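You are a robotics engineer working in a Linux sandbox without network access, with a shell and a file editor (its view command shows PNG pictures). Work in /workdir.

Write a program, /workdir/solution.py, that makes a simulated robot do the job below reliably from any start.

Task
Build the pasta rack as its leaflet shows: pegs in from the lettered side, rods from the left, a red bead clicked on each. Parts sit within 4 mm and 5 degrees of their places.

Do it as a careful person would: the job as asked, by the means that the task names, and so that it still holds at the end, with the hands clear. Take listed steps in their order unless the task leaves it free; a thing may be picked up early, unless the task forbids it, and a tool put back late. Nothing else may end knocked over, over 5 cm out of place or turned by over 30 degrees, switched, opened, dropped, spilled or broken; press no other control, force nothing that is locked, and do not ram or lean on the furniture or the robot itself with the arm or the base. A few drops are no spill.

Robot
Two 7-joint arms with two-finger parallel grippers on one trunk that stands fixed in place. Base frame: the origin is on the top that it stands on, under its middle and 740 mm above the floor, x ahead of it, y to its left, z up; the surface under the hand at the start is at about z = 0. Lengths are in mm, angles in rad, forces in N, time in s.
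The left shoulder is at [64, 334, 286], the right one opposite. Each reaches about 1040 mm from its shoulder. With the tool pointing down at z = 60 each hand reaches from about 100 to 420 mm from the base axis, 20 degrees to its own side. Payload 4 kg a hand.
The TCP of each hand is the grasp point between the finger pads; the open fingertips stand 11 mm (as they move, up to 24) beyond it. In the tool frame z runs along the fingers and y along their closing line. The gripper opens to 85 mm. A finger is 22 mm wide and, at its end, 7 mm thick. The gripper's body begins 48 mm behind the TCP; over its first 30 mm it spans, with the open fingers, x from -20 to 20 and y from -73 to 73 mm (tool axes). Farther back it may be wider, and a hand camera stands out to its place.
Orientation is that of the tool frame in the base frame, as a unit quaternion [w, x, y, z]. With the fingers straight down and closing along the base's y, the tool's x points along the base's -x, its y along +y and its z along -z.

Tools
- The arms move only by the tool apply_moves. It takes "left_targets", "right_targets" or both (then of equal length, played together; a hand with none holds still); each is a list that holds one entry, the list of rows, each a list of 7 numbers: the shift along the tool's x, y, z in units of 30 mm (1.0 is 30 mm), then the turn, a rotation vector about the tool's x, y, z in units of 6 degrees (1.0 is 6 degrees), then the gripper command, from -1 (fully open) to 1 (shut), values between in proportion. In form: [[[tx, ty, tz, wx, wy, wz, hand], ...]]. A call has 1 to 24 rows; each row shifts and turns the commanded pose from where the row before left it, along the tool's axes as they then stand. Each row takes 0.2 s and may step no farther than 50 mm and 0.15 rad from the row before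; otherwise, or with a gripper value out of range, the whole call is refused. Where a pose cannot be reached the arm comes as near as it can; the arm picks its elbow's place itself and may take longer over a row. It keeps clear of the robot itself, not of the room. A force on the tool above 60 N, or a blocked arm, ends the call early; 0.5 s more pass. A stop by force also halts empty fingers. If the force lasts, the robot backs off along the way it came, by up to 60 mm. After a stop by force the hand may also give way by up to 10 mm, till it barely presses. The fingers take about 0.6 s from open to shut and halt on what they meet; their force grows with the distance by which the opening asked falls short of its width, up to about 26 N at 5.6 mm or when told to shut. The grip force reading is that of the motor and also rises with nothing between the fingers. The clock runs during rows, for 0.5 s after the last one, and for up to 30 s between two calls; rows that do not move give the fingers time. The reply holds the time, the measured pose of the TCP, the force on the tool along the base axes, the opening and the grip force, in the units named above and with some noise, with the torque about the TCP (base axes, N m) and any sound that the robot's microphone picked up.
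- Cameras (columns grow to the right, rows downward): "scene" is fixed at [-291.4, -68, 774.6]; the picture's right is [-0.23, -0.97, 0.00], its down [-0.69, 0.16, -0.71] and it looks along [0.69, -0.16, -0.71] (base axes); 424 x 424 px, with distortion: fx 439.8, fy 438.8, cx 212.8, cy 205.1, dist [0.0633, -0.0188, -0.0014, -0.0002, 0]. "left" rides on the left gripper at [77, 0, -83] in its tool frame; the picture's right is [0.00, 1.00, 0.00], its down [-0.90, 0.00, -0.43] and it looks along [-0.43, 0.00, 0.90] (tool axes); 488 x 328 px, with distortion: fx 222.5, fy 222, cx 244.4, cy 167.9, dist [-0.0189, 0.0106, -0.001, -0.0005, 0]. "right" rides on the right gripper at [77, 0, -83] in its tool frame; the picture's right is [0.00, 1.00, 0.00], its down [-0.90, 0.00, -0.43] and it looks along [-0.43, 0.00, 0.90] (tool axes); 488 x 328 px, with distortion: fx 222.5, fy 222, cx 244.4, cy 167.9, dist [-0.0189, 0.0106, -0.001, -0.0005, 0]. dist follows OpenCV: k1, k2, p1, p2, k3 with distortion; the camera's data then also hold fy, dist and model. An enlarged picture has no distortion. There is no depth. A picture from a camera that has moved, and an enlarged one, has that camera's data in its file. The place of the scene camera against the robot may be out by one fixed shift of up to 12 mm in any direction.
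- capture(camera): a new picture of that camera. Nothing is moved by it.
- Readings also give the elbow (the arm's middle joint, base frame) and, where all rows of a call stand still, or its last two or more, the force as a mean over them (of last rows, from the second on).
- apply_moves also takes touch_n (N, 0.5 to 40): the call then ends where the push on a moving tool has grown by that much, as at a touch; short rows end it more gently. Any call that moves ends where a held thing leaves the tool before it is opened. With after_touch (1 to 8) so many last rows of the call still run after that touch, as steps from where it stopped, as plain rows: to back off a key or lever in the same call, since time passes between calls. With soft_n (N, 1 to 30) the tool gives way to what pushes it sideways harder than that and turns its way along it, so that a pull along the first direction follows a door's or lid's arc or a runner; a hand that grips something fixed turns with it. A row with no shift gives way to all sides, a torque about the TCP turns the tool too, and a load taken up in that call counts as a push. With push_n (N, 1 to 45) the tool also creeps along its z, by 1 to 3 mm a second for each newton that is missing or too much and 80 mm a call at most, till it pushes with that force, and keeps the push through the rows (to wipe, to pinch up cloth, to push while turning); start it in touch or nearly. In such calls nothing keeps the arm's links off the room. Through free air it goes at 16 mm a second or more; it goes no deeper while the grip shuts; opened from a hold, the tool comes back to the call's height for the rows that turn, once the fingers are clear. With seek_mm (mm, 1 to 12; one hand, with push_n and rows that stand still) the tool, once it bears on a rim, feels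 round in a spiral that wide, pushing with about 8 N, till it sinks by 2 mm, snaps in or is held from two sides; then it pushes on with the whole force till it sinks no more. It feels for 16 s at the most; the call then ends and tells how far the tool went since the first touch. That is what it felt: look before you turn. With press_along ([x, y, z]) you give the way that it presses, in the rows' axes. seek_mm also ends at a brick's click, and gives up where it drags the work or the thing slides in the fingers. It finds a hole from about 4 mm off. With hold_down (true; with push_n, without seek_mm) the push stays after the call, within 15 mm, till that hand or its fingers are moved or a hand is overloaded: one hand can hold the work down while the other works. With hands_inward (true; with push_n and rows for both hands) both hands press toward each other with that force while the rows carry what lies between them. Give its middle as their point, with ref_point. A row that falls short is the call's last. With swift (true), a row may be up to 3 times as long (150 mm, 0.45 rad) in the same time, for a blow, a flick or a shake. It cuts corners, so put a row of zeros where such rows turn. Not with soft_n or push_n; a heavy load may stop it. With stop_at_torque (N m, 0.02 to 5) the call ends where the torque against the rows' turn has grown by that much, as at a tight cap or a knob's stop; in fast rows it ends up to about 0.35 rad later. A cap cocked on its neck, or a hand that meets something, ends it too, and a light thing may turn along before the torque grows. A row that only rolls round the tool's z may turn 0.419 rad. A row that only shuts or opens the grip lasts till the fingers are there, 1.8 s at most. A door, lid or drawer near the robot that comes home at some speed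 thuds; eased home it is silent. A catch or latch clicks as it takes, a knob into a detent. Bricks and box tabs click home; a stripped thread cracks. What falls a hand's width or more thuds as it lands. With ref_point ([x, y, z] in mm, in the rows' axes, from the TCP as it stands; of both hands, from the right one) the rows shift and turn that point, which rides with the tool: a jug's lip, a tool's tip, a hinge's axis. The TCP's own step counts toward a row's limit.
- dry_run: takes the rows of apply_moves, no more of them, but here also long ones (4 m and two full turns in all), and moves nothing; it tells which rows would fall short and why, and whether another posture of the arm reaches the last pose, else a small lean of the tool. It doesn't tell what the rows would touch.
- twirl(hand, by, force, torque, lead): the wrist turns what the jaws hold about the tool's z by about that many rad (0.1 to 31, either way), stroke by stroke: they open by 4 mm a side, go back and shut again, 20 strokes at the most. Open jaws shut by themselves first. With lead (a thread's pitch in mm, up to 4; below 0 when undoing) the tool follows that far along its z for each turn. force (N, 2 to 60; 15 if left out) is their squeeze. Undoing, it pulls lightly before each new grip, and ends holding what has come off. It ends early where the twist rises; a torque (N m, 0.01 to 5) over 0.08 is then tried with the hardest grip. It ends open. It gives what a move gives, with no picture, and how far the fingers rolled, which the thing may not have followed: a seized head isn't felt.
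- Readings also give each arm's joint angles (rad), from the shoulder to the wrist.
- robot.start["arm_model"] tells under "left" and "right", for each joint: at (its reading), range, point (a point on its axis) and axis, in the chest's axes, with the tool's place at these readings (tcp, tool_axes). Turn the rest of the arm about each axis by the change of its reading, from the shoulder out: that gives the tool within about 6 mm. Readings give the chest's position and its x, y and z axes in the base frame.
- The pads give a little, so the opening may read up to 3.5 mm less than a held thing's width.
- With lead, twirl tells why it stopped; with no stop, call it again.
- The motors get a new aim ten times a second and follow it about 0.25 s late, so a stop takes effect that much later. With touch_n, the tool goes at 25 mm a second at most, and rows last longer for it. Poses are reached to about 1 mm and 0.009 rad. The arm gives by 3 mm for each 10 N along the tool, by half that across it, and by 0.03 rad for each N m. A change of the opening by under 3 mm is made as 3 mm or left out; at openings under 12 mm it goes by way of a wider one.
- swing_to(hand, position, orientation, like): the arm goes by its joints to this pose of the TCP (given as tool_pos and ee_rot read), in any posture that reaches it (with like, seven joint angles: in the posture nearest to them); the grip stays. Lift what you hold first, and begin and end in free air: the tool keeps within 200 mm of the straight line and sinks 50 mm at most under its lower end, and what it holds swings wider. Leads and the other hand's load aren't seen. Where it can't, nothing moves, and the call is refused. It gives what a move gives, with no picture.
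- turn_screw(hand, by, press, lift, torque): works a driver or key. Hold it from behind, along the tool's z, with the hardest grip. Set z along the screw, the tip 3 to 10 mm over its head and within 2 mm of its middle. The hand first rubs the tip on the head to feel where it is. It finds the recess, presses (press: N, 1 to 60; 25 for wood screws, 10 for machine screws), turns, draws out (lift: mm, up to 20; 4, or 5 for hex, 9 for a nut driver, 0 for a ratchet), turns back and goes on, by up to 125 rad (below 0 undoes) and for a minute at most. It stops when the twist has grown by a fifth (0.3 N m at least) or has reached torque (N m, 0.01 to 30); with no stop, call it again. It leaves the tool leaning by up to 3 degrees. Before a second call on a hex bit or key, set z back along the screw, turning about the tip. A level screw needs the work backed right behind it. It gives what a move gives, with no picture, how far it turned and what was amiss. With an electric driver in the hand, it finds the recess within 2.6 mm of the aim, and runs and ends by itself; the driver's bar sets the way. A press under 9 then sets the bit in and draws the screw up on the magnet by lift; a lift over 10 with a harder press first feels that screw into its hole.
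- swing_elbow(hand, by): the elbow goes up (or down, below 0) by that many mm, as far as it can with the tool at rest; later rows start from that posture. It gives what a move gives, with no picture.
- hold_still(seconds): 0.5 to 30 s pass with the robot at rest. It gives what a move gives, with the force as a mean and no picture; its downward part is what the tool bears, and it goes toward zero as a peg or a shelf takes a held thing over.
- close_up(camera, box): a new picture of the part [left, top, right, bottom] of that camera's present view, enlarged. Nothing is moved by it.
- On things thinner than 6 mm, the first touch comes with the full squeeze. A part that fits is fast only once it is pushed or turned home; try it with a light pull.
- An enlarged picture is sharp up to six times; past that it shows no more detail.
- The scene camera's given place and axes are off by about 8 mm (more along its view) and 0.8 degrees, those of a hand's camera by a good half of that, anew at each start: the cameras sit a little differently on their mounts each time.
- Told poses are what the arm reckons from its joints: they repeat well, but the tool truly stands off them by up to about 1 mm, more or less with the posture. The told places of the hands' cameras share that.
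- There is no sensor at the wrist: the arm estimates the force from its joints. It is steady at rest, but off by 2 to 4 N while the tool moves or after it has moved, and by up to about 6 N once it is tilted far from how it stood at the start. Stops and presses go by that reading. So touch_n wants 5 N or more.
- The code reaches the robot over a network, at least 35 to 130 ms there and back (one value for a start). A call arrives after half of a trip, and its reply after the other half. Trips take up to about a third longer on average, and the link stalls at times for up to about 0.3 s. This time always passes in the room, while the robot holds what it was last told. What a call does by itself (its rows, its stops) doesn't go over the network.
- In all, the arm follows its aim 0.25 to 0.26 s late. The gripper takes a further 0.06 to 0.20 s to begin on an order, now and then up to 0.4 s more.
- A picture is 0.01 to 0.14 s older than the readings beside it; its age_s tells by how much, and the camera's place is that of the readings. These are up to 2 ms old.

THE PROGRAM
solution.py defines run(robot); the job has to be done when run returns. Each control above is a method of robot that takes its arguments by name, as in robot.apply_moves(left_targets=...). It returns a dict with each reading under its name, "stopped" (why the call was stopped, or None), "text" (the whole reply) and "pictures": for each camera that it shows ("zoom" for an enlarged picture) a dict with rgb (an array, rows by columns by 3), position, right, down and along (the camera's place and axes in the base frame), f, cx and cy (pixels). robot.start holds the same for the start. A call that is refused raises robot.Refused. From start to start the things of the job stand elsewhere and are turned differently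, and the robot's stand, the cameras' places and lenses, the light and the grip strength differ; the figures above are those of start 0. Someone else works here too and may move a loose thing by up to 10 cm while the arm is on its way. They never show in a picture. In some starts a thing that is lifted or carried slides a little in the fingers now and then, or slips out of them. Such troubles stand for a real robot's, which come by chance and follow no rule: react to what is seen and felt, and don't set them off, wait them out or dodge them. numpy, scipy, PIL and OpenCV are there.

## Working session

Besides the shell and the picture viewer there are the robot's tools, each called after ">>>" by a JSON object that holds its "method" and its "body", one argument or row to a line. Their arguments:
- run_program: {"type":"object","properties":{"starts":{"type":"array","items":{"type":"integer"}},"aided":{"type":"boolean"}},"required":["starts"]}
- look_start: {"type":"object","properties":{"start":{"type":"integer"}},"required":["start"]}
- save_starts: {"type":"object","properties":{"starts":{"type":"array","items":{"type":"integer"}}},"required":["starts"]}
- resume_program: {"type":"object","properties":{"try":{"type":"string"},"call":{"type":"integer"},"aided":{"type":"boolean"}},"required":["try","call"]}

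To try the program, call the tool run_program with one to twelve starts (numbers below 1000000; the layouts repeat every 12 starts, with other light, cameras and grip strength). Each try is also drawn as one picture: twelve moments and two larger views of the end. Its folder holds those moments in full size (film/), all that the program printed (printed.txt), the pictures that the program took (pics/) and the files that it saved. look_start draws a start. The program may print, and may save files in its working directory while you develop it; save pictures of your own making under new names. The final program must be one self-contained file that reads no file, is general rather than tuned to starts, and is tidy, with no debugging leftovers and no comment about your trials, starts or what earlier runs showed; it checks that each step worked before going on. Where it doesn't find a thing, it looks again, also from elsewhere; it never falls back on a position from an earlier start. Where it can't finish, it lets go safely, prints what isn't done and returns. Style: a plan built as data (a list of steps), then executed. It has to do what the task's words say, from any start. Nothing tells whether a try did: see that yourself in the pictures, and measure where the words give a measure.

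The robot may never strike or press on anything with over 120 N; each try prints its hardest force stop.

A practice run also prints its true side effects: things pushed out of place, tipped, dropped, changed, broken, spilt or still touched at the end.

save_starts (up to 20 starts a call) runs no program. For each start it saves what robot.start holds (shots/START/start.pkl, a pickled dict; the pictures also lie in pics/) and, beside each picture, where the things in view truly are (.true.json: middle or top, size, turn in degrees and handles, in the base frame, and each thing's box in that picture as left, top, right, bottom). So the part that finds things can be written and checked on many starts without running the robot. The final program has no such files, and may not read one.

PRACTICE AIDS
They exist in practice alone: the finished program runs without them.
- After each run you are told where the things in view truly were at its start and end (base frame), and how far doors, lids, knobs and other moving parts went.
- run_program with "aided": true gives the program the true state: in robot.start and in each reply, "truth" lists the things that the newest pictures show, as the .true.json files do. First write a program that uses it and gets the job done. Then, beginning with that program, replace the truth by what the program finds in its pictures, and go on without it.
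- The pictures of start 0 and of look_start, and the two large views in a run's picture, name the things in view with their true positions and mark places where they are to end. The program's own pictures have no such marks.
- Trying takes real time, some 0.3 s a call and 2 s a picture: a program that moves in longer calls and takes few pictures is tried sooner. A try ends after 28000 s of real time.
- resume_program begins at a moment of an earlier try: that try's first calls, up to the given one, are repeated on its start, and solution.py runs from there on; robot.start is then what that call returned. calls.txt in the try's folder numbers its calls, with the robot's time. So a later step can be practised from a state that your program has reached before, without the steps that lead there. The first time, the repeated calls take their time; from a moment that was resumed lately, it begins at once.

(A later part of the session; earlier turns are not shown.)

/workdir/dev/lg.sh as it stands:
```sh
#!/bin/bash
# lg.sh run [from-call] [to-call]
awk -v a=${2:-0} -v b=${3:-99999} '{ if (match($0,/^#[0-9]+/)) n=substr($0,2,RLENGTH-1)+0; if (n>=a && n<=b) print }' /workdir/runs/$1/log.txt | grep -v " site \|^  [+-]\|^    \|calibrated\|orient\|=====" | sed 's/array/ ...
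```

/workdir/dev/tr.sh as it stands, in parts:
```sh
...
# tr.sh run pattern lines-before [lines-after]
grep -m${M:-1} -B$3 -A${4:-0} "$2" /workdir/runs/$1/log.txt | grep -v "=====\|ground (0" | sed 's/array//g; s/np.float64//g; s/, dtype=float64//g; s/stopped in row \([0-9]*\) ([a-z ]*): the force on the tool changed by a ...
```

```bash
cd /workdir && cat src/j_fit.py
```

```text
# ------------------------------------------------------------------ fitting the parts

NUDGES = ((0, 0), (0, 0), (2, 0), (-2, 0), (0, 1.3), (0, -1.3), (3.5, 0), (-3.5, 0))
FOOT_STAYS = (2, 2, 0, 0, 0, 1)
POST_SWAYS = (0.5, 0.5, 0.5, 0.8, 0.8, 1)
BAR_SWAYS = (3, 3, 0.8, 0.7, 0.7, 1.2)
SEATED = {"post": (0.5, 0.5, 1.5, 0.8, 0.8, 1), "peg": (0.8, 0.8, 2, 1, 1, 0), "bar": BAR_SWAYS,
          "rod": (1, 1, 3, 0.6, 1.2, 0), "bead": (1, 1, 2, 1, 1, 0)}
ROD_SAG = (52, 56, 88, 94, 116, 122), (0, -2.6, -2.6, 0, 0, 3.2)
ROD_STRAYS, CREEP, ASTRAY = (3, 3, 3, 0.5, 1.2, 0.5), 15.0, 10.0
BAR_FROM_ABOVE, BAR_PLAY = (4, 3, 4, 0.7, 0.7, 1.2), np.array([5, 5, 0, 0, 0, 2])
SPREAD, JAMMED, PEG_OUT = 2.6, 15.0, 3.0


def look_alike(H, slid, pinch, lens):
    """A held rod's pose if it had slid so far, and swung just so that its tip shows at the same place in the hand's camera."""
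    tip = carry(H, ROD_SHAFT * Z)
    across = np.cross(Y, tip - lens[:3, 3])
    swung = -slid * (H[:3, 2] @ across) / (np.cross(Y, tip + slid * H[:3, 2] - pinch[:3, 3]) @ across)
    return pinch @ turn(Y, np.degrees(swung)) @ inv(pinch) @ H @ shift(z=slid)


def hanging(middle, behind):
    """The pose of a rod whose head is so far behind the middle of its hole in the left bar."""
    return middle @ turn(Y, np.interp(behind, *ROD_SAG)) @ shift(z=-behind)


class Fitter:
    """Brings a held part into its seat on the rack."""

    def __init__(self, worker):
        self.worker, self.rig, self.planner = worker, worker.rig, worker.planner
        self.rack = {}
        self.seats = {step.name: step.seat for step in FITTINGS}

    def seat(self, step):
        """Where a part belongs, going by where its mates were last seen."""
        mates = [self.rack[name].T for name in step.mates]
        nominal = self.rack["foot"].T @ step.seat
        if step.kind == "bar":
            return mates[0] @ shift(z=POST_LENGTH - BAR_SINK)
        if step.kind in ("rod", "bead"):
            left, right = (self.hole(step, name)[:3, 3] for name in BARS)
            hole, x = (left, -SOCKET_X) if step.kind == "rod" else (right, SOCKET_X)
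            return facing(hole, right - left, nominal[:3, 0]) @ shift(z=step.seat[0, 3] - x + BAR_SIDE)
        return nominal

    def goal(self, step, hand, short=0.0):
        """The tool's pose that holds the part so far short of its seat."""
        return self.seat(step) @ pose(-step.way * short) @ inv(self.rig.load[hand][1])

    def short(self, step, hand):
        """How far the held part is from its seat, along its way in."""
        return -(inv(self.seat(step)) @ self.rig.sighted(hand) @ self.rig.load[hand][1])[:3, 3] @ step.way

    def approach(self, step, hand, grasp):
        """Brings a held part before its seat, spun as little as may be from what was planned."""
        rig, (part, H) = self.rig, self.rig.load[hand]
        choices = [(spin, inv(H @ spin)) for spin in sorted(alike(step.kind, pose()), key=lambda spin: -spin[0, 0])]
        if np.less(apart(inv(H), grasp.G), (3, 4)).all():
            choices.insert(1, (pose(), grasp.G))
        for spin, G in choices:
            way = self.planner.fit_way(step, hand, grasp._replace(G=G), self.seat(step), rig.things, list(self.rack.values()),
                                       rig.fixed(hand), rig.joints(hand))
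            if way:
                break
        else:
            raise Trouble("no way to the seat of the %s" % step.name)
        rig.load[hand], self.worker.grasped[hand] = (part, H @ spin), self.worker.grasped[hand] @ spin
        rig.travel(way)
        if step.kind == "peg":
            self.worker.mind_ground(hand, way.poses[0][:3, 3])
        return way

    def eye_socket(self, step, hand):
        """Holds the part before its socket and measures both."""
        rig, foot = self.rig, self.rack["foot"]
        rig.slide(hand, self.goal(step, hand, step.depth + STANDOFF[step.kind]), step=10)
        view = rig.look(hand, carry(foot.T, [(step.seat[0, 3] + x, y, z) for x in (-30, 30) for y in (-50, 35) for z in (18, 80)]))
        if not self.worker.measure(view, foot, FOOT_STAYS):
            raise Trouble("the foot is not where it was")
        self.worker.measure_held(hand, view)

    def eye_post(self, step, hand):
        """Holds the bar beside the top of its post and measures both."""
        rig, post = self.rig, self.rack[step.mates[0]]
        top = post.T @ shift(z=POST_LENGTH)
        marks = carry(top, [(x, y, z) for x in (-12, 12) for y in (-18, 18) for z in (0, -30)])
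        above = self.goal(step, hand, step.depth + 15)
        beside = [moved(above, top[:3, :2] @ (x * np.sign(step.seat[0, 3]), y)) for x in (48, 62) for y in range(-90, 91, 15)]
        rig.slide(hand, max(beside, key=lambda T: rig.would_see(hand, carry(inv(T), marks), rig.opening(hand), rig.load[hand]).sum()
                            - apart(T, above)[0] / 200), step=15)
        view = rig.look(hand, marks, 20)
        if not self.worker.measure(view, post, POST_SWAYS, self.rack["foot"].T @ self.seats[step.mates[0]]):
            raise Trouble("the %s is not where it was" % step.mates[0])
        self.worker.measure_held(hand)
        rig.slide(hand, self.goal(step, hand, step.depth + 12), step=12)

    def before(self, step, hand, short, nudge):
        """Brings the part's leading end into line, so far short of its seat, but for a nudge across and along the closing line."""
        rig, goal, way = self.rig, self.goal(step, hand, short), self.seat(step)[:3, 2]
        lead = carry(rig.load[hand][1], {"peg": PEG_SHANK, "rod": ROD_SHAFT}.get(step.kind, 0) * Z)
        across = unit(np.cross(way, goal[:3, 1])) if abs(way @ goal[:3, 1]) < 0.7 else goal[:3, 0]
        return rig.settle(hand, moved(goal, nudge[0] * across + nudge[1] * np.cross(across, way)), lead)

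    def at_home(self, step, hand, short):
        """Whether a held post or bar that stopped so far short has gone home; a bar may have given way in the fingers instead."""
        if step.kind == "post" or short >= 2:
            return step.kind == "post" and short < 8
        self.worker.measure_held(hand)
        return self.short(step, hand) < 4 and apart(self.seat(step), self.rig.sighted(hand) @ self.rig.load[hand][1])[1] < 4

    def sink(self, step, hand, trail):
        """Lowers a post or bar gently into its seat, and starts afresh where it meets the rim."""
        rig, eye = self.rig, self.eye_socket if step.kind == "post" else self.eye_post
        for nudge in NUDGES:
            eye(step, hand)
            way = self.seat(step)[:3, :3] @ step.way
            start = self.before(step, hand, step.depth + 3, nudge)
            for touch in (9, 14):
                rig.slide(hand, moved(start, way * (step.depth + 7)), step=3, touch_n=touch)
                short = self.short(step, hand)
                note("sink %.1f" % short, rig, hand)
                if not 2 <= short <= step.depth - 4:
                    break
            if self.at_home(step, hand, short):
                return
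            rig.slide(hand, moved(start, -way * 9), step=6)
        raise Trouble("the %s does not go in" % step.name)

    def track(self, hand):
        foot = self.rack["foot"]
        return self.see_foot(self.rig.look(hand, carry(foot.T, corners(foot.shape)), 40))

    def see_foot(self, view):
        """Measures the foot in a view; what stands on it is taken to have moved with it."""
        foot = self.rack["foot"]
        was = foot.T
        seen = self.worker.measure(view, foot, FOOT_STAYS)
        for name, part in self.rack.items():
            followed = foot.T @ inv(was) @ part.T
            strays = [np.linalg.norm(T[:3, 3] - (foot.T @ self.seats.get(name, pose()))[:3, 3]) for T in (followed, part.T)]
            part.T = followed if part is not foot and strays[0] < strays[1] + 1 else part.T
        return seen

    def hole(self, step, name):
        return self.rack[name].T @ shift(-BAR_SIDE, step.seat[1, 3], BAR_HOLE_Z)

    def eye_bar(self, hand, name, more=np.zeros((0, 3))):
        """Measures a cross bar in a picture that also shows some more points; beyond its play, the whole rack has moved with it."""
        bar, seat = self.rack[name], self.rack["foot"].T @ self.seats[name]
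        view = self.rig.look(hand, np.vstack([carry(bar.T, corners(bar.shape)), more]), 25)
        if not self.worker.measure(view, bar, BAR_SWAYS, seat, BAR_HOLE_Z * Z):
            raise Trouble("the %s is not where it was" % name)
        pivot = seat @ shift(z=BAR_HOLE_Z)
        off = untwist(inv(pivot) @ bar.T @ shift(z=BAR_HOLE_Z)) * (BAR_PLAY > 0)
        if (np.abs(off) > BAR_PLAY).any():
            note("rack follows", off)
            change = pivot @ twist(off - np.clip(off, -BAR_PLAY, BAR_PLAY)) @ inv(pivot)
            for part in self.rack.values():
                part.T = part.T if part is bar else change @ part.T
        return view

    def mouth(self, step):
        """How far a peg or rod is from its seat when its tip reaches the hole."""
        if step.kind == "peg":
            return step.depth
        return ROD_SHAFT - (inv(self.seat(step)) @ self.hole(step, step.mates[0]))[2, 3]

    def eye_hole(self, step, hand):
        """Measures what the held peg or rod is to go into."""
        if step.kind == "rod":
            return self.eye_bar(hand, step.mates[0], carry(self.seat(step), [(0, 0, ROD_SHAFT - self.mouth(step) - 50)]))
        if not self.track(hand):
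            raise Trouble("the foot is not where it was")

    def eye_rod(self, step, hand, own, avoid):
        """Measures the held rod against its bar, in the hand's own view and from aside with the other hand's camera."""
        rig, helper, name = self.rig, other(hand), step.mates[0]
        bar, hole, (rod, H) = self.rack[name], self.hole(step, name), rig.load[hand]
        rod.T = rig.sighted(hand) @ H
        marks = np.vstack([carry(rod.T, [(0, 0, ROD_SHAFT), (0, 0, ROD_SHAFT - 35)]), carry(bar.T, [(0, y, BAR_HEIGHT) for y in (-105, 105)])])

        def dislike(axes, along):
            x, y, z = (along @ hole[:3, :3]).T
            return 3 * abs(abs(y) - 0.75) + abs(x) + 100 * ((x < -0.55) | (abs(y) < 0.45))

        if not rig.watch(helper, marks, (240, 300), slopes=(30, 40, 55), avoid=avoid, dislike=dislike):
            return
        aside = rig.look(helper, np.vstack([carry(bar.T, corners(bar.shape)), marks]), 25)
        aside.slack = Loose(pose(), (3, 3, 3, 0.3, 0.3, 0.3))
        sight = Sight(aside, bar.shape, lambda: aside.of(bar.T), self.worker.screens(aside, bar))
        matched, tool = fit([sight], [aside.slack]), rig.sighted(hand)
        note("aside", "bar", sight, aside.slack, matched)

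        def sights(loose):
            return [Sight(view, rod.shape, lambda view=view: view.of(tool @ loose.T), self.worker.screens(view, rod)) for view in (own, aside)]

        pinch = self.worker.pinch[hand]
        guesses = [(0.02 * abs(pitch), Loose(H, ROD_STRAYS, pinch, (0, 0, 0, 0, pitch, 0))) for pitch in (0, -1.5, 1.5, -3, 3)]
        guesses += [(0.04, Loose(look_alike(H, slid, pinch, rig.lens[hand]), ROD_STRAYS, pinch)) for slid in (-4, 4, -8, 8, -13, 13)]
        held, result = best_fit(sights, guesses, 0.8)
        note("own", "rod", sights(held)[0], held, result); note("aside", "rod", sights(held)[1], held, result)
        note("tip shift", carry(inv(hole) @ tool @ held.T, ROD_SHAFT * Z) - carry(inv(hole) @ tool @ H, ROD_SHAFT * Z))
        if matched.good and result.good:
            rig.load[hand], self.worker.grasped[hand] = (rod, held.T), held.T

    def upright(self, step, hand):
        """Measures what a peg or rod is going into, and tells whether that still stands as it should."""
        try:
            self.eye_hole(step, hand)
        except Trouble:
            return False
        return abs(self.rack[step.mates[0]].T[2, 0]) < np.radians(1.8)

    def advance(self, step, hand, start):
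        """Pushes a peg or rod in from 3 mm before its hole; gives None if it went home, else how deep it got before it pushed the rack along."""
        way, stride, inside = self.seat(step)[:3, 2], 15, -3
        for _ in range(8):
            start = moved(start, stride * way)
            self.rig.slide(hand, start, step=4, touch_n=10)
            note("pushed", self.rig, hand)
            if not self.upright(step, hand):
                break
            short = self.short(step, hand)
            note("inside", np.array([inside + stride, self.mouth(step) - short, short]))
            if self.mouth(step) - short < inside + stride - (9 if inside > JAMMED else 6.5):
                break
            if short < 1.5 or stride < 8:
                return None if short < 6 else inside
            inside = self.mouth(step) - short
            stride = min(short, 42 if inside > 18 else 13)
        return inside

    def thread(self, step, hand, trail):
        """Feeds a peg or rod into its hole. The rack is too light for the arm to feel a miss, so the camera watches."""
        rig = self.rig
        for attempt, nudge in enumerate(NUDGES):
            if step.action == "thread" or attempt:
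                self.track(hand)
            rig.slide(hand, rig.trimmed(hand, self.goal(step, hand, self.mouth(step) + STANDOFF[step.kind])), step=6, touch_n=10)
            view = self.eye_hole(step, hand)
            as_taken = self.worker.measure_held(hand, view, step.action == "feed")
            if step.kind == "rod" and (attempt == 1 or not as_taken):
                self.eye_rod(step, hand, view, rig.body(hand, trail[::2]))
            start = self.before(step, hand, self.mouth(step) + 3, nudge)
            stuck = self.advance(step, hand, start)
            if stuck is None:
                return
            rig.slide(hand, moved(start, -9 * self.seat(step)[:3, 2]), step=4)
            self.eye_hole(step, hand)
            if step.kind == "rod" and stuck > JAMMED:
                break
        raise Trouble("%s does not go into the %s" % (step.name, step.mates[0]))

    def feed(self, step, hand, trail):
        """Lifts a regripped rod level, makes sure that it slides in the left bar, and threads it through the right one."""
        rig, bar, short = self.rig, self.rack[step.mates[0]], self.short(step, hand)
        rig.slide(hand, rig.trimmed(hand, self.goal(step, hand, short)), step=6)
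        was = bar.T
        rig.slide(hand, rig.trimmed(hand, self.goal(step, hand, short - 45)), step=6, touch_n=10)
        upright = self.upright(step, hand)
        note("drawn", (upright, apart(bar.T, was)))
        if not upright or apart(bar.T, was)[0] > ASTRAY:
            raise Trouble("%s jams in the left cross bar" % step.name)
        self.thread(step, hand, trail)

    def steady(self, post, helper, avoid):
        """Has the helper's shut fingertips bear down on a post, and tells whether there is a way to.

        The arm gives twice as much along the tool as across it, so it moves aslant to push straight down.
        """
        rig = self.rig
        way = self.planner.pressing(helper, facing(carry(post.T, POST_LENGTH * Z), -Z, X), rig.things, avoid)
        if way:
            rig.arrive(way, 0)
            at = rig.trimmed(helper, way.poses[1])
            down = unit(-Z - at[:3, 2] * at[2, 2])
            rig.slide(helper, moved(at, -7 * down), step=10)
            if rig.slide(helper, moved(at, 7 * down), step=1.5, touch_n=7):
                note("touched", rig, helper)
                rig.play({helper: rig.rows(helper, [rig.aim[helper]], 5, 6)}, push_n=20, hold_down=True, press_along=(down @ at[:3, :3]).tolist())
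            note("steadied", rig, helper)
        return bool(way)

    def pin(self, step, hand, trail):
        """Threads a peg and pushes it home, while the other hand keeps the light foot from sliding."""
        rig, helper = self.rig, other(hand)
        self.track(hand)
        steadied = self.steady(self.rack[step.mates[1]], helper, rig.body(hand, trail[::2]))
        try:
            self.thread(step, hand, trail)
            rig.slide(hand, moved(rig.aim[hand], 5 * self.seat(step)[:3, 2]), step=1.5, touch_n=7)
            note("home", rig, hand); note("   other", rig, helper)
        finally:
            if steadied:
                rig.slide(helper, moved(rig.aim[helper], 40 * Z), step=6)

    def hang(self, step):
        """Reckons with a partly threaded rod's hanging askew in the left bar, and gives the pose of the hole's middle."""
        rod, middle = self.rack[step.name], self.seat(step._replace(seat=self.seats[step.name])) @ shift(z=BAR_SIDE)
        rod.T = hanging(middle, -(inv(middle) @ rod.T)[2, 3])
        return middle

    def regrip(self, step):
        """Grips a half threaded rod beyond the left bar."""
        rig, rod = self.rig, self.rack[step.name]
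        middle = self.hang(step)
        found = self.planner.feeding(rod, self.seat(step), rig.things)
        if not found:
            raise Trouble("no way to feed %s home" % step.name)
        way, grasp = found
        hand = way.hand
        rig.arrive(way, grasp.opening)
        view = rig.look(hand, carry(rod.T, [(0, 0, ROD_SHAFT + 10), (0, 0, ROD_SHAFT - 100)]), 25)
        if not self.worker.measure(view, rod, (0, 1, 2, 1, 0, 0), rod.T, carry(inv(rod.T), middle[:3, 3]), ASKEW):
            raise Trouble("%s is not where it was" % step.name)
        at = rig.trimmed(hand, rod.T @ grasp.G)
        rig.slide(hand, moved(at, 25 * Z), step=15)
        if rig.slide(hand, at, step=5, touch_n=10):
            rig.slide(hand, moved(at, 55 * Z))
            raise Trouble("the fingers met something on their way to %s" % step.name)
        self.worker.close(hand, rod, grasp)
        return way, grasp

    def back(self, step, helper, avoid):
        """Sets the helper's shut fingertips against the rod's head, far enough to take up the left post's play."""
        rig, rod, feed = self.rig, self.rack[step.mates[0]], step._replace(kind="rod", seat=self.seats[step.mates[0]])
        way = self.planner.pressing(helper, rod.T @ shift(z=-ROD_HEAD), rig.things, avoid)
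        if not way:
            raise Trouble("no way to hold %s against its bead" % step.mates[0])
        G = inv(rod.T) @ way.poses[1]
        rig.arrive(way, 0)
        self.eye_bar(helper, "left cross bar")
        rod.T = self.seat(feed)
        rod.T = rod.T @ shift(z=max((inv(rod.T) @ self.rack["foot"].T @ feed.seat)[2, 3] + 3, 0.5))
        rig.slide(helper, rig.trimmed(helper, rod.T @ shift(z=-15) @ G), step=10)
        rig.slide(helper, rig.trimmed(helper, rod.T @ G), step=3, touch_n=8)
        note("backed", rig, helper)
        self.eye_bar(helper, "left cross bar")

    def press(self, step, hand):
        """Presses a bead that sits on its rod's tip till it snaps, while the other hand holds its ground; tells whether it did."""
        rig, helper, along = self.rig, other(hand), self.seat(step)[:3, 2]
        ground = rig.tool(helper)[:3, 3]
        for _ in range(14):
            if "snap" in rig.heard or rig.force(hand) @ along > 45 or self.short(step, hand) < -9:
                break
            yielded = np.clip((ground - rig.tool(helper)[:3, 3]) @ along, -1.2, 1.2)
            rig.play({h: rig.rows(h, [moved(rig.aim[h], along * (sign * 1.5 + yielded))], 5, 2) for h, sign in ((hand, -1), (helper, 1))})
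            note("press %.1f" % self.short(step, hand), rig, hand); note("   other", rig, helper)
        snapped = "snap" in rig.heard
        rig.play({h: rig.rows(h, [moved(rig.aim[h], along * (along @ (rig.tool(h) - rig.aim[h])[:3, 3]))], 5, 3) for h in HANDS})
        note("eased %.1f" % self.short(step, hand), rig, hand)
        return snapped

    def click(self, step, hand, trail):
        """Sets a bead on its rod's tip and presses it home against the other hand's fingertips."""
        rig, helper, rod = self.rig, other(hand), self.rack[step.mates[0]]
        as_taken = rig.load[hand][1]
        self.track(hand)
        self.back(step, helper, rig.body(hand, trail[::2]))
        try:
            for nudge in NUDGES:
                rig.slide(hand, self.goal(step, hand, step.depth + STANDOFF["bead"]), step=10)
                self.worker.measure_held(hand, self.eye_bar(hand, "right cross bar"))
                if not np.less(apart(rig.load[hand][1], as_taken), (3, 8)).all():
                    raise Trouble("%s has shifted in the fingers" % step.name)
                clear = carry(inv(self.seat(step)) @ rod.T, ROD_SHAFT * Z)[2] + 5
                start, rig.heard = self.before(step, hand, clear, nudge), ""
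                rig.slide(hand, moved(start, (2 - clear) * self.seat(step)[:3, 2]), step=2, touch_n=6)
                note("set %.1f of %.1f" % (self.short(step, hand), clear - 5), rig, hand)
                if self.short(step, hand) < clear - 14 and self.press(step, hand):
                    return
            raise Trouble("%s does not click home" % step.name)
        finally:
            rig.slide(helper, moved(rig.aim[helper], -35 * rod.T[:3, 2]), step=12)

    def narrowing(self, view):
        """By how much the cross bars stand too near each other in a view, at the first and at the last rod."""
        ends = []
        for name in BARS:
            bar, seat = self.rack[name], self.rack["foot"].T @ self.seats[name]
            if not (view and self.worker.measure(view, bar, BAR_FROM_ABOVE, seat, BAR_HOLE_Z * Z)):
                raise Trouble("the %s does not show in its seat" % name)
            ends.append(carry(bar.T, [(0, y, BAR_HOLE_Z) for y in (BAR_HOLES[0], BAR_HOLES[-1])]))
        return 2 * SOCKET_X - np.linalg.norm(ends[1] - ends[0], axis=1)

    def spread(self, name, y):
        """Pushes a cross bar outward by less than its post's play: the rods draw the other post to the end of its own, and slide."""
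        rig, bar, side = self.rig, self.rack[name], np.sign(self.seats[name][0, 3])
        way = self.planner.nudging(bar, side, y)
        if not way:
            return
        hand, holds = way.hand, inv(bar.T) @ np.array(way.poses)
        rig.arrive(way, 0)
        self.eye_bar(hand, name)
        above, before, at = (rig.trimmed(hand, bar.T @ G) for G in holds)
        rig.slide(hand, above, step=10)
        if not rig.slide(hand, before, step=6, touch_n=8):
            self.eye_bar(hand, name)
            outward, was, lacking = side * bar.T[:3, 0], carry(bar.T, BAR_HOLE_Z * Z), SPREAD
            for most in (SPREAD, 1, 1):
                at = moved(at, min(lacking, most) * outward)
                stopped = rig.slide(hand, at, step=2, touch_n=8)
                self.eye_bar(hand, name)
                lacking = SPREAD - (carry(bar.T, BAR_HOLE_Z * Z) - was) @ outward
                note("spread lacks %.1f" % lacking, rig, hand)
                if stopped or lacking < 0.8:
                    break
            rig.slide(hand, before, step=2)
        rig.slide(hand, above, step=10)

    def tap_home(self, step):
        """Pushes a peg that has crept out back into its seat, with shut fingertips."""
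        rig, peg = self.rig, self.rack[step.name]
        lead_in = (0, 0, -self.lacks(step) - 25),
        ways = (self.planner.pressing(hand, self.seat(step) @ shift(z=-PEG_HEAD), [t for t in rig.things if t is not peg], lead_in=lead_in) for hand in HANDS)
        way = min(filter(None, ways), key=lambda way: way.cost, default=None)
        if way:
            G = inv(self.seat(step)) @ way.poses[1]
            rig.arrive(way, 0)
            self.track(way.hand)
            rig.slide(way.hand, rig.trimmed(way.hand, self.seat(step) @ shift(z=0.5) @ G), step=3, touch_n=8)
            note("tapped", rig, way.hand)
            rig.slide(way.hand, way.poses[0], step=10)
            self.track(way.hand)
            peg.T = self.seat(step)

    def lacks(self, step):
        """How far a fitted part is from its seat, along its way in."""
        return -(inv(self.seat(step)) @ self.rack[step.name].T)[:3, 3] @ step.way

    def crept_back(self, step, view):
        """Tells whether a view shows that a fed rod has crept back from its seat, and if so notes where it is."""
        rod, middle = self.rack[step.name], self.seat(step) @ shift(z=BAR_SIDE)
        screens = self.worker.screens(view, rod)
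        guesses = [(0.15 * (out > CREEP), Loose(hanging(middle, BAR_SIDE + out), (2, 2, 3, 0.6 + 3 * abs(side), 1.2, 0), middle, (0, 0, 0, 3 * side, 0, 0)))
                   for out in range(0, 130, 10) for side in ((0,) if out < step.depth else (0, -1, 1))]
        loose, result = best_fit(lambda loose: [Sight(view, rod.shape, lambda: view.of(loose.T), screens)], guesses, 0.7)
        crept = (inv(self.seat(step)) @ loose.T)[2, 3] < -CREEP and result.count > 50 and result.support + result.weakest > 1.3
        note("creep", "rod", Sight(view, rod.shape, lambda: view.of(loose.T), screens), loose, result); note("creep", (crept, (inv(self.seat(step)) @ loose.T)[2, 3].round(1)))
        if crept:
            rod.T = loose.T
        return crept

    def see_part(self, step, view):
        """Measures a fitted part in a view, and tells whether it shows in its seat, or a rod at least in the left bar."""
        part, seat, pivot = self.rack[step.name], self.seat(step), np.zeros(3)
        if step.kind == "bar":
            seat, pivot = self.rack["foot"].T @ step.seat, BAR_HOLE_Z * Z
        if step.action == "thread":
            middle = self.hang(step)
            seat, pivot = part.T, (inv(part.T) @ middle)[:3, 3]
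        seen = self.worker.measure(view, part, SEATED[step.kind], seat, pivot, ALONG if step.kind == "peg" else NEARBY)
        note("seated " + step.name, (seen, untwist(inv(self.seat(step)) @ part.T), untwist(inv(self.rack["foot"].T @ step.seat) @ part.T)))
        off = carry(inv(seat) @ part.T, pivot) - pivot
        if seen and np.linalg.norm(off[:2]) > ASTRAY:
            seen, part.T = False, seat
        if step.kind not in ("post", "bar"):
            part.T = seat @ shift(z=np.clip(off[2], -step.depth if step.kind == "peg" else -2, 2) * (step.action != "thread"))
        if seen is not None and step.action == "feed" and self.crept_back(step, view):
            return True
        return seen

    def back_out(self, step, hand):
        """Draws a held part clear of its seat, if it is in it; a rod that was being fed goes back halfway."""
        rig, seat = self.rig, self.seat(step)
        clear = ROD_SHAFT - ROD_FIRST if step.action == "feed" else (self.mouth(step) if step.kind == "rod" else step.depth) + 25
        inside = clear - self.short(step, hand)
        if inside > 0 and np.linalg.norm(carry(inv(seat) @ rig.sighted(hand) @ rig.load[hand][1], np.zeros(3))[:2]) < 15:
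            rig.slide(hand, moved(rig.aim[hand], -inside * seat[:3, :3] @ step.way), step=4, touch_n=15)
```

```bash
cd /workdir && cat runs/054_start123/log.txt | cut -c1-220 | head -40; echo ------; W=170 dev/lg.sh 053_start123 905 935 | head -50
```

```text
[[  0.01   1.     0.01 410.4 ]
 [  0.85  -0.01   0.53 218.2 ]
 [  0.53   0.    -0.85 281.6 ]
 [  0.     0.     0.     1.  ]] [0.01 1.   0.01]
#920 TRUTH start
#922 TRUTH waited
  pos [410.4 223.4 281.3] F [2.1 0.4 0.8] None []
#924 TRUTH push 0
  pos [410.7 224.8 281.3] F [ 1.9 -0.8  0.5] None []
#926 TRUTH push 1
  pos [410.3 225.5 281.4] F [ 3.3  0.6 -0.6] None []
#928 TRUTH push 2
  pos [413.6 227.9 291.3] F [1.5 1.1 0.1] stopped in row 1 (left hand): the force on the tool changed by as much as was asked; the commanded pose now lies on the row's line, as far along as the tool got []
#930 TRUTH push 3
  pos [412.8 228.7 291.2] F [ 1.5  1.4 -0.3] None []
#932 TRUTH push 4
  pos [412.5 229.8 291.2] F [ 1.1  1.4 -0.8] None []
#934 TRUTH push 5
  pos [413.2 230.8 291.1] F [ 0.9 -0.7  0.2] None []
#936 TRUTH push 6
  pos [412.7 231.9 291.1] F [ 2.4 -1.7  0.1] None []
#938 TRUTH push 7
------
#910 measure bar sup 0.91 0.78 n 267 [ 0.56 3.26 -0.7 -0.04 0.61 -0.51] 
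#910 measure bar sup 0.91 0.73 n 275 [-1.84 3.26 -0.16 0.04 -0.35 -0.42] 
#910 narrowing ((2.3), (2.5))
#915 measure bar sup 0.97 0.90 n 159 [ 1.17 2.82 -0.32 0.08 1.91 -0.55] 
#918 measure bar sup 0.94 0.91 n 157 [ 1.71 2.94 -0. 0.02 0.51 -0.54] WIDE
#920 measure bar sup 0.54 0.48 n 135 [11.2 -3.14 -0. -0.02 -0. -0.37] WIDE
#920 TROUBLE the left cross bar is not where it was
#922 measure foot sup 0.27 0.19 n 96 [-7.06 8.41 0. 0. -0. 4.05] WIDE
#922 rise ('left', True, 20)
#923 room [50, 50, 50]
#927 measure foot sup 0.09 0.05 n 350 [ 1.1 0.9 0. 0. -0. -0.05] 
#932 measure foot sup 0.08 0.01 n 292 [-0.62 -0.75 0. 0. -0. 0.42] 
#934 astray left [ 0.1 -0.01 -0.22 1.66 -0.12 1.41 2.06] -> [ 0.36 -0.01 0.04 1.66 -0.12 1.41 2.06] [363.1 188.4 374.4] [363.46 188.46 374.05]
```

```bash
cd /workdir && cat dev/tr.py; ls runs | tr '\n' ' ' | cut -c1-3000; ls runs/046_start84 2>/dev/null | grep -v '^truth_' | head -20
```

```text
import pickle,glob,numpy as np,sys
np.set_printoptions(precision=1,suppress=True,linewidth=170)
def show(t):
    foot=[x for x in t if x['name']=='rack foot']
    if not foot: return 'no foot'
    foot=foot[0]; a=np.radians(foot['yaw']); R=np.array([[np.cos(a),np.sin(a),0],[-np.sin(a),np.cos(a),0],[0,0,1]])
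    out='foot %s %s t%s'%(foot['centre'][:2],foot['yaw'],foot['tilt'])
    for n,k in (('cross bar','bar'),('drying rod','rod'),('end bead','bead')):
        ps=sorted([(R@(np.array(x['centre'])-foot['centre']),x) for x in t if x['name']==n],key=lambda p:p[0][0 if k=='bar' else 1])
        out+=' | %s '%k+' '.join(('%.1f,%.0f(%.0f,t%s)'%(p[0],p[1],(x['yaw']-foot['yaw']+90)%180-90,x['tilt']) if k=='bar' else '%.0f'%p[0]) for p,x in ps)
    return out
if __name__=='__main__':
    for f in sorted(glob.glob('/workdir/runs/%s/truth_*.pkl'%sys.argv[1])): print(f[-8:-4],show(pickle.load(open(f,'rb'))))
002_start5 003_start5 004_start5 005_start10 006_start10 007_start10 008_start10 009_start10 010_start10 011_start10 012_start10 013_start10 014_start10 015_start10 016_start10 017_start10 018_start10 019_start10 020_start10 021_start10 022_start10 023_start10 024_start10 025_start10 026_start10 027_start10 028_start10 029_start10 030_start10 032_start0 032_start11 032_start3 032_start5 033_start0 033_start5 034_start1 034_start10 034_start11 034_start2 034_start3 034_start4 034_start6 034_start7 034_start8 034_start9 035_start10 035_start3 035_start7 036_start7 037_start12 037_start13 037_start14 037_start15 037_start16 037_start17 037_start18 037_start19 037_start20 037_start21 037_start22 037_start23 038_start24 038_start25 038_start26 038_start27 038_start28 038_start29 038_start30 038_start31 038_start32 038_start33 038_start34 038_start35 039_start36 039_start37 039_start40 039_start42 040_start42 041_start1 041_start10 041_start3 041_start5 041_start6 041_start8 042_start48 042_start49 042_start50 042_start51 042_start52 042_start53 042_start54 042_start55 042_start56 042_start57 042_start58 042_start59 043_start48 043_start49 043_start50 043_start51 043_start57 043_start59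 044_start60 044_start61 044_start62 044_start63 044_start64 044_start65 044_start66 044_start67 044_start68 044_start69 044_start70 044_start71 045_start72 045_start73 045_start74 045_start75 045_start76 045_start77 045_start78 045_start79 045_start80 045_start81 045_start82 045_start83 046_start84 046_start85 046_start86 046_start87 046_start88 046_start89 046_start90 046_start91 046_start92 046_start93 046_start94 046_start95 047_start88 048_start88 049_start88 050_start100 050_start101 050_start102 050_start103 050_start104 050_start105 050_start106 050_start107 050_start96 050_start97 050_start98 050_start99 051_start88 052_start108 052_start109 052_start110 052_start111 052_start112 052_start113 052_start114 052_start115 052_start116 052_start117 052_start118 052_start119 053_start120 053_start121 053_start122 053_start123 054_start123 
calls.txt
ck
film
film.png
log.txt
ov_1005_aside_bar.png
ov_1005_aside_rod.png
ov_1005_own_rod.png
ov_1011_measure_bar.png
ov_1013_measure_bar.png
ov_1014_measure_foot.png
ov_1016_measure_bar.png
ov_1017_held_rod.png
ov_1020_aside_bar.png
ov_1020_aside_rod.png
ov_1020_own_rod.png
ov_1023_measure_bar.png
ov_1025_measure_bar.png
ov_1026_measure_foot.png
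ov_1028_measure_bar.png
```

```bash
cd /workdir && cat dev/y2.py; cat dev/proto.py | head -120; cat dev/notes.py
```

```text
RESUME=None
def checkpoint(b):
    rig=b.rig; th=rig.things
    st=dict(things=[(t.kind,t.T) for t in th],rack={n:th.index(t) for n,t in b.rack.items() if t in th},done=[[i for i,s in enumerate(PLAN) if s is p][0] for p in b.done],
        place=b.place,walls=rig.walls,edges=rig.edges,mounts={h:(m.d,m.doubt) for h,m in rig.mounts.items()},aim=rig.aim,bias=rig.bias,asked=rig.asked,
        reading={k:v for k,v in rig.reading.items() if k!='pictures'},n=rig.robot.n,random=rig.random)
    if not os.path.exists('ck'): os.mkdir('ck')
    pickle.dump(st,open('ck/%04d.pkl'%rig.robot.n,'wb'))
def restore(robot,d,n):
    st=pickle.load(open('%s/ck/%04d.pkl'%(d,n),'rb')); robot.start=pickle.load(open(d+'/start.pkl','rb')); robot.n=st['n']
    b=Builder(robot); rig=b.rig
    rig.things=[Thing(k,T) for k,T in st['things']]; b.rack.update({n:rig.things[i] for n,i in st['rack'].items()}); b.done=[PLAN[i] for i in st['done']]
    b.place=st['place']
    for k in 'walls edges aim bias asked reading random'.split(): setattr(rig,k,st[k])
    for h,(m,doubt) in st['mounts'].items(): rig.mounts[h].d[:]=m; rig.mounts[h].doubt[:]=doubt
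    return b
import os,traceback
_note=note
def note(tag,*a):
    if tag.startswith('STEP') and BUILDER[0]:
        checkpoint(BUILDER[0]); log('======== cpu %.0f'%time.process_time())
    _note(tag,*a)
BUILDER=[None]
def run(robot):
    robot=Counted(robot); LOG[0]=open('log.txt','w')
    b=restore(robot,*RESUME) if RESUME else Builder(robot)
    pickle.dump(robot.start,open('start.pkl','wb'))
    RIG[0]=b.rig; BUILDER[0]=b
    try:
        b.build(); b.finish()
    except Exception:
        log(traceback.format_exc()); print(traceback.format_exc()[-900:])
    print('t=%.0f calls %d cpu %.0f'%(b.rig.reading['clock'],robot.n,time.process_time()))

import pickle,time
np.set_printoptions(precision=2, suppress=True, linewidth=170)
def lying(kind,x,y,yaw):
    # truth convention: z axis of the part lies along (sin yaw, -cos yaw)
    d=np.array([np.sin(np.radians(yaw)),-np.cos(np.radians(yaw)),0])
    mid,z={'post':(115,9),'peg':((PEG_SHANK-PEG_HEAD)/2,8),'rod':((ROD_SHAFT-ROD_HEAD)/2,18.5)}[kind]
    return Thing(kind,facing(np.array([x,y,z])-d*mid,d,Z))
def start10(rig):
    t=[Thing('foot',on_table(283.5,57.5,-93.8)),lying('post',521,-237,92+90*0),lying('post',460,-289,92),Thing('bar',on_table(393,-183,2)),Thing('bar',on_table(334,-255,-6)),
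       lying('peg',249,-380,85),lying('peg',324,-465,108)]+[lying('rod',x,392.4,0) for x in (257,303,349,395,441)]+[Thing('bead',on_table(x,y,0)) for x,y in [(257,-128),(88,-181),(146,-208),(142,-350),(133,-302)]]
    for p in t[1:3]:
        m=p.middle; p.T=moved(turn(Z,-90)@moved(p.T,-m),m)
    t.append(Thing('leaflet',on_table(615,80,0),Shape().bulk((0,0,133),(200,470,266))))
    t.append(Thing('rest',on_table(349,401,0),Shape().bulk((0,80,7),(220,14,14)).bulk((0,-80,7),(220,14,14)).bulk((0,0,4),(20,160,8))))
    rig.things=t; rig.walls=[(X,740),(-Y,720)]; rig.edges=[(-X,55),(Y,750)]
    rig.mounts['left'].pivot=twist(np.array([1.64,0.88,15.63,0.17,-0.35,-0.16]))
    rig.mounts['right'].pivot=twist(np.array([3.98,-0.74,-2.97,-0.36,0.15,-0.23]))
    return t
def watch(rig,hand,target,along,dist,downs=None):
    ways=[]
    sp=rig.space(hand,load=rig.load[hand],partner=rig.body(other(hand)))
    for d in downs or [X,-X,Y,-Y]:
        if np.linalg.norm(np.cross(unit(d),unit(along)))<.3: continue
        w=rig.way(hand,[rig.viewpoint(hand,np.array(target,float),along,dist,np.array(d,float))],sp)
        if w: ways.append(w)
    if not ways: print('no view',target,along); return False
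    rig.travel(min(ways,key=lambda w:w.cost)); rig.call('hold_still',seconds=.5); return True
def vdump(v):
    d=dict(v.__dict__); d['mount']=v.mount.T; d.pop('slack'); d['blurred']={}; return d

def packed(r):
    r=dict(r)
    if r.get('pictures'): r['pictures']={k:dict(p,rgb=cv2.imencode('.png',np.asarray(p['rgb']),[cv2.IMWRITE_PNG_COMPRESSION,1])[1].tobytes()) for k,p in r['pictures'].items()}
    return r
def unpacked(r):
    if isinstance(r,dict) and r.get('pictures'): r['pictures']={k:dict(p,rgb=cv2.imdecode(np.frombuffer(p['rgb'],np.uint8),1)) for k,p in r['pictures'].items()}
    return r
class Counted:
    def __init__(s,robot,n=0):
        s.r=robot; s.n=n; s.start=robot.start; s.Refused=robot.Refused; s.f=None
        if False: s.f=open('tape.pkl','wb'); pickle.dump(packed(robot.start),s.f)
    def __getattr__(s,name):
        f=getattr(s.r,name)
        def g(**k):
            try: r=f(**k); s.n+=1
            except s.Refused as e:
                if s.f: pickle.dump((name,k,str(e)),s.f); s.f.flush()
                raise
            if s.f: pickle.dump((name,k,packed(r)),s.f); s.f.flush()
            return r
        return g
class Tape:
    offline=True
    class Refused(Exception): pass
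    def __init__(s,run):
        import glob
        s.f=open(glob.glob('/workdir/runs/%s*/tape.pkl'%run)[0],'rb'); s.start=unpacked(pickle.load(s.f))
    def __getattr__(s,name):
        def g(**k):
            n,kk,r=pickle.load(s.f); assert n==name,(n,name)
            if isinstance(r,str): raise s.Refused(r)
            return unpacked(r)
        return g
def say(rig,tag,hand):
    r=rig.reading
    txt=[l for l in r['text'].splitlines() if not l.startswith(('left_','right_','chest','clock','stopped')) and 'joints allow' not in l]
    print('#%d %s t=%.1f pos'%(rig.robot.n,tag,r['clock']),rig.tool(hand)[:3,3],'F',rig.force(hand),'M',r[hand+'_moment'],'open',rig.opening(hand),r[hand+'_grasp_force'],'|',r['stopped'],'|',txt)
def save(rig,tag,**more):
    st=dict(start=rig.robot.start,things=[(t.kind,t.T) for t in rig.things],aim=rig.aim,asked=rig.asked,
            load={h:l and (rig.things.index(l[0]),l[1]) for h,l in rig.load.items()},n=rig.robot.n,more=more,reading={k:v for k,v in rig.reading.items() if k!='pictures'})
    pickle.dump(st,open('ck_%s.pkl'%tag,'wb')); print('CHECKPOINT',tag,rig.robot.n)
def begin(robot,ck=None):
    robot=Counted(robot)
    if ck:
        st=pickle.load(open(ck,'rb')); robot.start=st['start']; robot.n=st['n']
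    rig=Rig(robot); t=start10(rig)
    if ck:
        for a,(k,T) in zip(t,st['things']): a.T=T
        rig.aim,rig.asked,rig.reading=st['aim'],st['asked'],st['reading']
        rig.load={h:l and (t[l[0]],l[1]) for h,l in st['load'].items()}
    return rig,t
def draw(sights,sc=2,gamma=1):
    v=sights[0].view
    im=cv2.resize((255*(v.rgb/255.)**gamma).astype(np.uint8),None,fx=sc,fy=sc,interpolation=cv2.INTER_CUBIC)
    for s in sights:
        p,_,_=s.outline()
        for u in v.pixels(carry(s.place(),p)): cv2.circle(im,tuple(int(a) for a in ((u+.5)*sc-.5)*16),16,(0,255,0),-1,cv2.LINE_AA,4)
    return im

def overlay(rig,sights,tag): cv2.imwrite('ov_%03d_%s.png'%(rig.robot.n,tag),draw(sights)[...,::-1])



RIG=[None]; LOG=[None]
def log(*a):
    if LOG[0]: print(*a,file=LOG[0],flush=True)
    else: print(*a)
def say(rig,tag,hand):
    r=rig.reading
    txt=[l for l in r['text'].splitlines() if not l.startswith(('left_','right_','chest','clock','stopped')) and 'joints allow' not in l]
    log('#%d %s t=%.1f pos'%(rig.robot.n,tag,r['clock']),rig.tool(hand)[:3,3],'F',rig.force(hand),'open',rig.opening(hand),r[hand+'_grasp_force'],'|',r['stopped'],'|',txt)
def note(tag,a,b=None,c=None,r=None):
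    rig=RIG[0]
    if b is None: log('#%d'%(rig.robot.n if rig else 0),tag,a)
    elif tag=='cand': log('  %s %s mid'%('+' if r[1] else '-',a.kind),a.middle.round(1),'yaw %.1f mark %.2f score %.2f sup %.2f %.2f'%(heading(a.T[:3,0] if a.T[2,2]>.9 else a.T[:3,2]),b,c,*r[0][:2]))
    elif tag=='calibrated':
        log('calibrated',untwist(a.T),'sup %.2f %.2f'%r[:2],' '.join('%s%d'%(s.view.hand[0],100*np.mean((np.abs(s.errors())<1.2)*(s.trust>.3))) for s in b))
        for h,m in c.items(): log('   ',h,m.d,m.doubt)
    elif isinstance(b,(Sight,list)):
        if rig: overlay(rig,b if isinstance(b,list) else [b],tag+'_'+a)
        log('#%d %s %s sup %.2f %.2f n %d'%(rig.robot.n if rig else 0,tag,a,*r),c.d,'WIDE'*int(c.leeway.max()>9))
    elif c is not None: log('#%d'%a.robot.n,tag,b,a.joints(b),'->',c,a.tool(b)[:3,3],a.arms[b].tool(c[None])[0,:3,3])
    else: say(a,tag,b)
```

```bash
cd /workdir && for d in runs/050_start* runs/053_start12*; do echo "== $d"; grep -h "narrowing\|spread lacks" $d/log.txt | sed 's/np.float64//g' | cut -c1-150 | head -12; done
```

```text
== runs/050_start100
#988 narrowing ((1.7), (2.2))
#1020 narrowing ((-0.5), (-0.9))
== runs/050_start101
== runs/050_start102
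#1235 narrowing ((1.6), (3.5))
#1257 narrowing ((-1.4), (-1.3))
== runs/050_start103
#1203 narrowing ((2.0), (2.0))
#1235 narrowing ((-0.7), (-0.8))
== runs/050_start104
#1079 narrowing ((-0.6), (2.8))
#1109 narrowing ((-0.8), (-1.0))
== runs/050_start105
#942 narrowing ((1.1), (0.8))
== runs/050_start106
#1049 narrowing ((2.7), (1.3))
#1077 narrowing ((-0.7), (-1.0))
== runs/050_start107
#1436 narrowing ((1.9), (4.1))
#1480 narrowing ((-0.7), (-1.1))
== runs/050_start96
#1279 narrowing ((1.4), (2.7))
#1325 narrowing ((-0.3), (-0.4))
== runs/050_start97
#996 narrowing ((0.9), (0.7))
== runs/050_start98
#946 narrowing ((2.0), (3.5))
== runs/050_start99
== runs/053_start120
== runs/053_start121
#971 narrowing ((2.1), (0.1))
#982 spread lacks 0.7 t=1510.3 pos [274.5 188.7 281.1] F [ 0.7 -1.9  1.4] open 0.0 31.9 | None | []
#1004 narrowing ((-0.6), (1.7))
== runs/053_start122
#1128 narrowing ((-0.6), (2.0))
== runs/053_start123
#910 narrowing ((2.3), (2.5))
```

```bash
cd /workdir && for d in runs/046_start*; do echo "== $d $(tail -2 $d/printed.txt | head -1 | cut -c1-40)"; grep -h "seated .* cross bar" $d/log.txt | tail -2 | sed 's/array//g' | cut -c1-170; done; ls runs/046_start84 | grep -v '^ov_'
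```

```text
== runs/046_start84 The rack is built.
#582 seated left cross bar (True, ([-1.62,  2.44, -0.57, -0.72,  0.29,  1.82]), ([-0.3 , -0.01, -0.11, -0.03,  0.29,  0.45]))
#617 seated right cross bar (True, ([ 0.07, -0.21, -0.32,  0.1 ,  0.11,  0.11]), ([-0.52, -0.08, -0.3 ,  0.09, -0.01,  0.99]))
== runs/046_start85 The rack is built.
#541 seated left cross bar (True, ([-0.36,  0.46, -0.29, -0.02,  0.02, -0.16]), ([-1.  ,  1.31, -0.25, -0.24, -0.16, -0.41]))
#570 seated right cross bar (True, ([-0.25,  0.41, -0.07,  0.18,  0.15,  0.05]), ([-1.01,  1.6 , -0.01, -0.13, -0.06,  0.17]))
== runs/046_start86 The rack is built.
#371 seated left cross bar (True, ([-0.25, -0.71,  0.21,  0.25,  0.03,  0.03]), ([ 0.01,  0.56,  0.24, -0.  ,  0.01, -0.3 ]))
#401 seated right cross bar (True, ([ 0.47, -0.02,  0.25,  0.26, -0.14,  0.26]), ([1.05, 0.53, 0.33, 0.13, 0.01, 0.15]))
== runs/046_start87 The rack is built.
#512 seated left cross bar (True, ([-0.06, -0.25,  0.02, -0.09,  0.13,  0.35]), ([-0.69, -0.62,  0.12,  0.  , -0.04,  0.34]))
#539 seated right cross bar (True, ([ 0.31,  0.32,  0.13, -0.18,  0.08,  0.06]), ([-0.05, -0.61,  0.08,  0.04,  0.  ,  0.08]))
== runs/046_start88 The rack is built.
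#319 seated left cross bar (True, ([-0.06, -0.56,  0.34,  0.19,  0.2 , -0.01]), ([-0.85,  0.26,  0.29, -0.03,  0.01, -0.38]))
#348 seated right cross bar (True, ([-0.19,  0.47,  0.12,  0.38,  0.26, -0.26]), ([-1.24,  1.37,  0.17,  0.15, -0.02, -0.13]))
== runs/046_start89 The rack is built.
#387 seated left cross bar (True, ([-0.35, -0.32,  0.15, -0.17,  0.15,  0.14]), ([-1.17, -0.59,  0.17, -0.12, -0.02, -0.55]))
#423 seated right cross bar (True, ([ 0.09, -0.07,  0.29, -0.07,  0.14, -0.09]), ([-0.5 ,  0.1 ,  0.25, -0.1 ,  0.01,  0.01]))
== runs/046_start90 The rack is built.
#455 seated left cross bar (True, ([-0.  ,  0.26,  0.28,  0.13,  0.04,  0.33]), ([-0.1 ,  0.85,  0.32, -0.03, -0.01, -0.19]))
#480 seated right cross bar (True, ([ 0.13, -0.03,  0.47,  0.07,  0.14,  0.21]), ([-0.54,  0.91,  0.4 , -0.15,  0.01,  0.56]))
== runs/046_start91 The rack is built.
#477 seated left cross bar (True, ([-0.16,  0.11, -0.37,  0.19,  0.26, -0.21]), ([-1.19,  0.86, -0.25, -0.  , -0.01,  0.28]))
#508 seated right cross bar (True, ([ 0.53,  0.25, -0.03, -0.02,  0.17, -0.1 ]), ([-0.16,  0.86, -0.18, -0.17,  0.  , -0.17]))
== runs/046_start92 Not done: bead 5, last look
#341 seated left cross bar (True, ([-0.5 , -0.12,  0.2 ,  0.28,  0.16, -0.13]), ([-1.05,  1.01,  0.28, -0.02,  0.03, -0.04]))
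#371 seated right cross bar (True, ([ 0.11, -0.01,  0.05,  0.21,  0.07, -0.08]), ([-0.32,  1.12, -0.03, -0.06, -0.  ,  0.06]))
== runs/046_start93 The rack is built.
#368 seated left cross bar (True, ([-0.61,  0.48,  0.19,  0.1 ,  0.14, -0.15]), ([-1.12,  0.56,  0.12,  0.11, -0.02, -0.64]))
#400 seated right cross bar (True, ([ 0.3 , -0.25,  0.16,  0.03,  0.19, -0.15]), ([-0.7 ,  0.15,  0.2 , -0.03, -0.02,  0.29]))
== runs/046_start94 The rack is built.
#359 seated left cross bar (True, ([-0.14,  0.07,  0.24,  0.23,  0.26, -0.1 ]), ([-1.1 ,  0.97,  0.13, -0.01,  0.  , -0.21]))
#386 seated right cross bar (True, ([ 0.03,  0.65,  0.13, -0.03,  0.19, -0.06]), ([-0.78,  0.75,  0.18,  0.04,  0.01, -0.23]))
== runs/046_start95 The rack is built.
#475 seated left cross bar (True, ([ 0.02, -0.59,  0.08, -0.09,  0.05,  0.01]), ([-0.22, -0.64,  0.15, -0.08, -0.01, -0.06]))
#527 seated right cross bar (True, ([ 0.18, -1.  ,  0.19,  0.29,  0.01,  0.17]), ([ 0.16, -0.03,  0.11,  0.04,  0.02, -0.05]))
calls.txt
ck
film
film.png
log.txt
pics
printed.txt
solution.py
start.pkl
```

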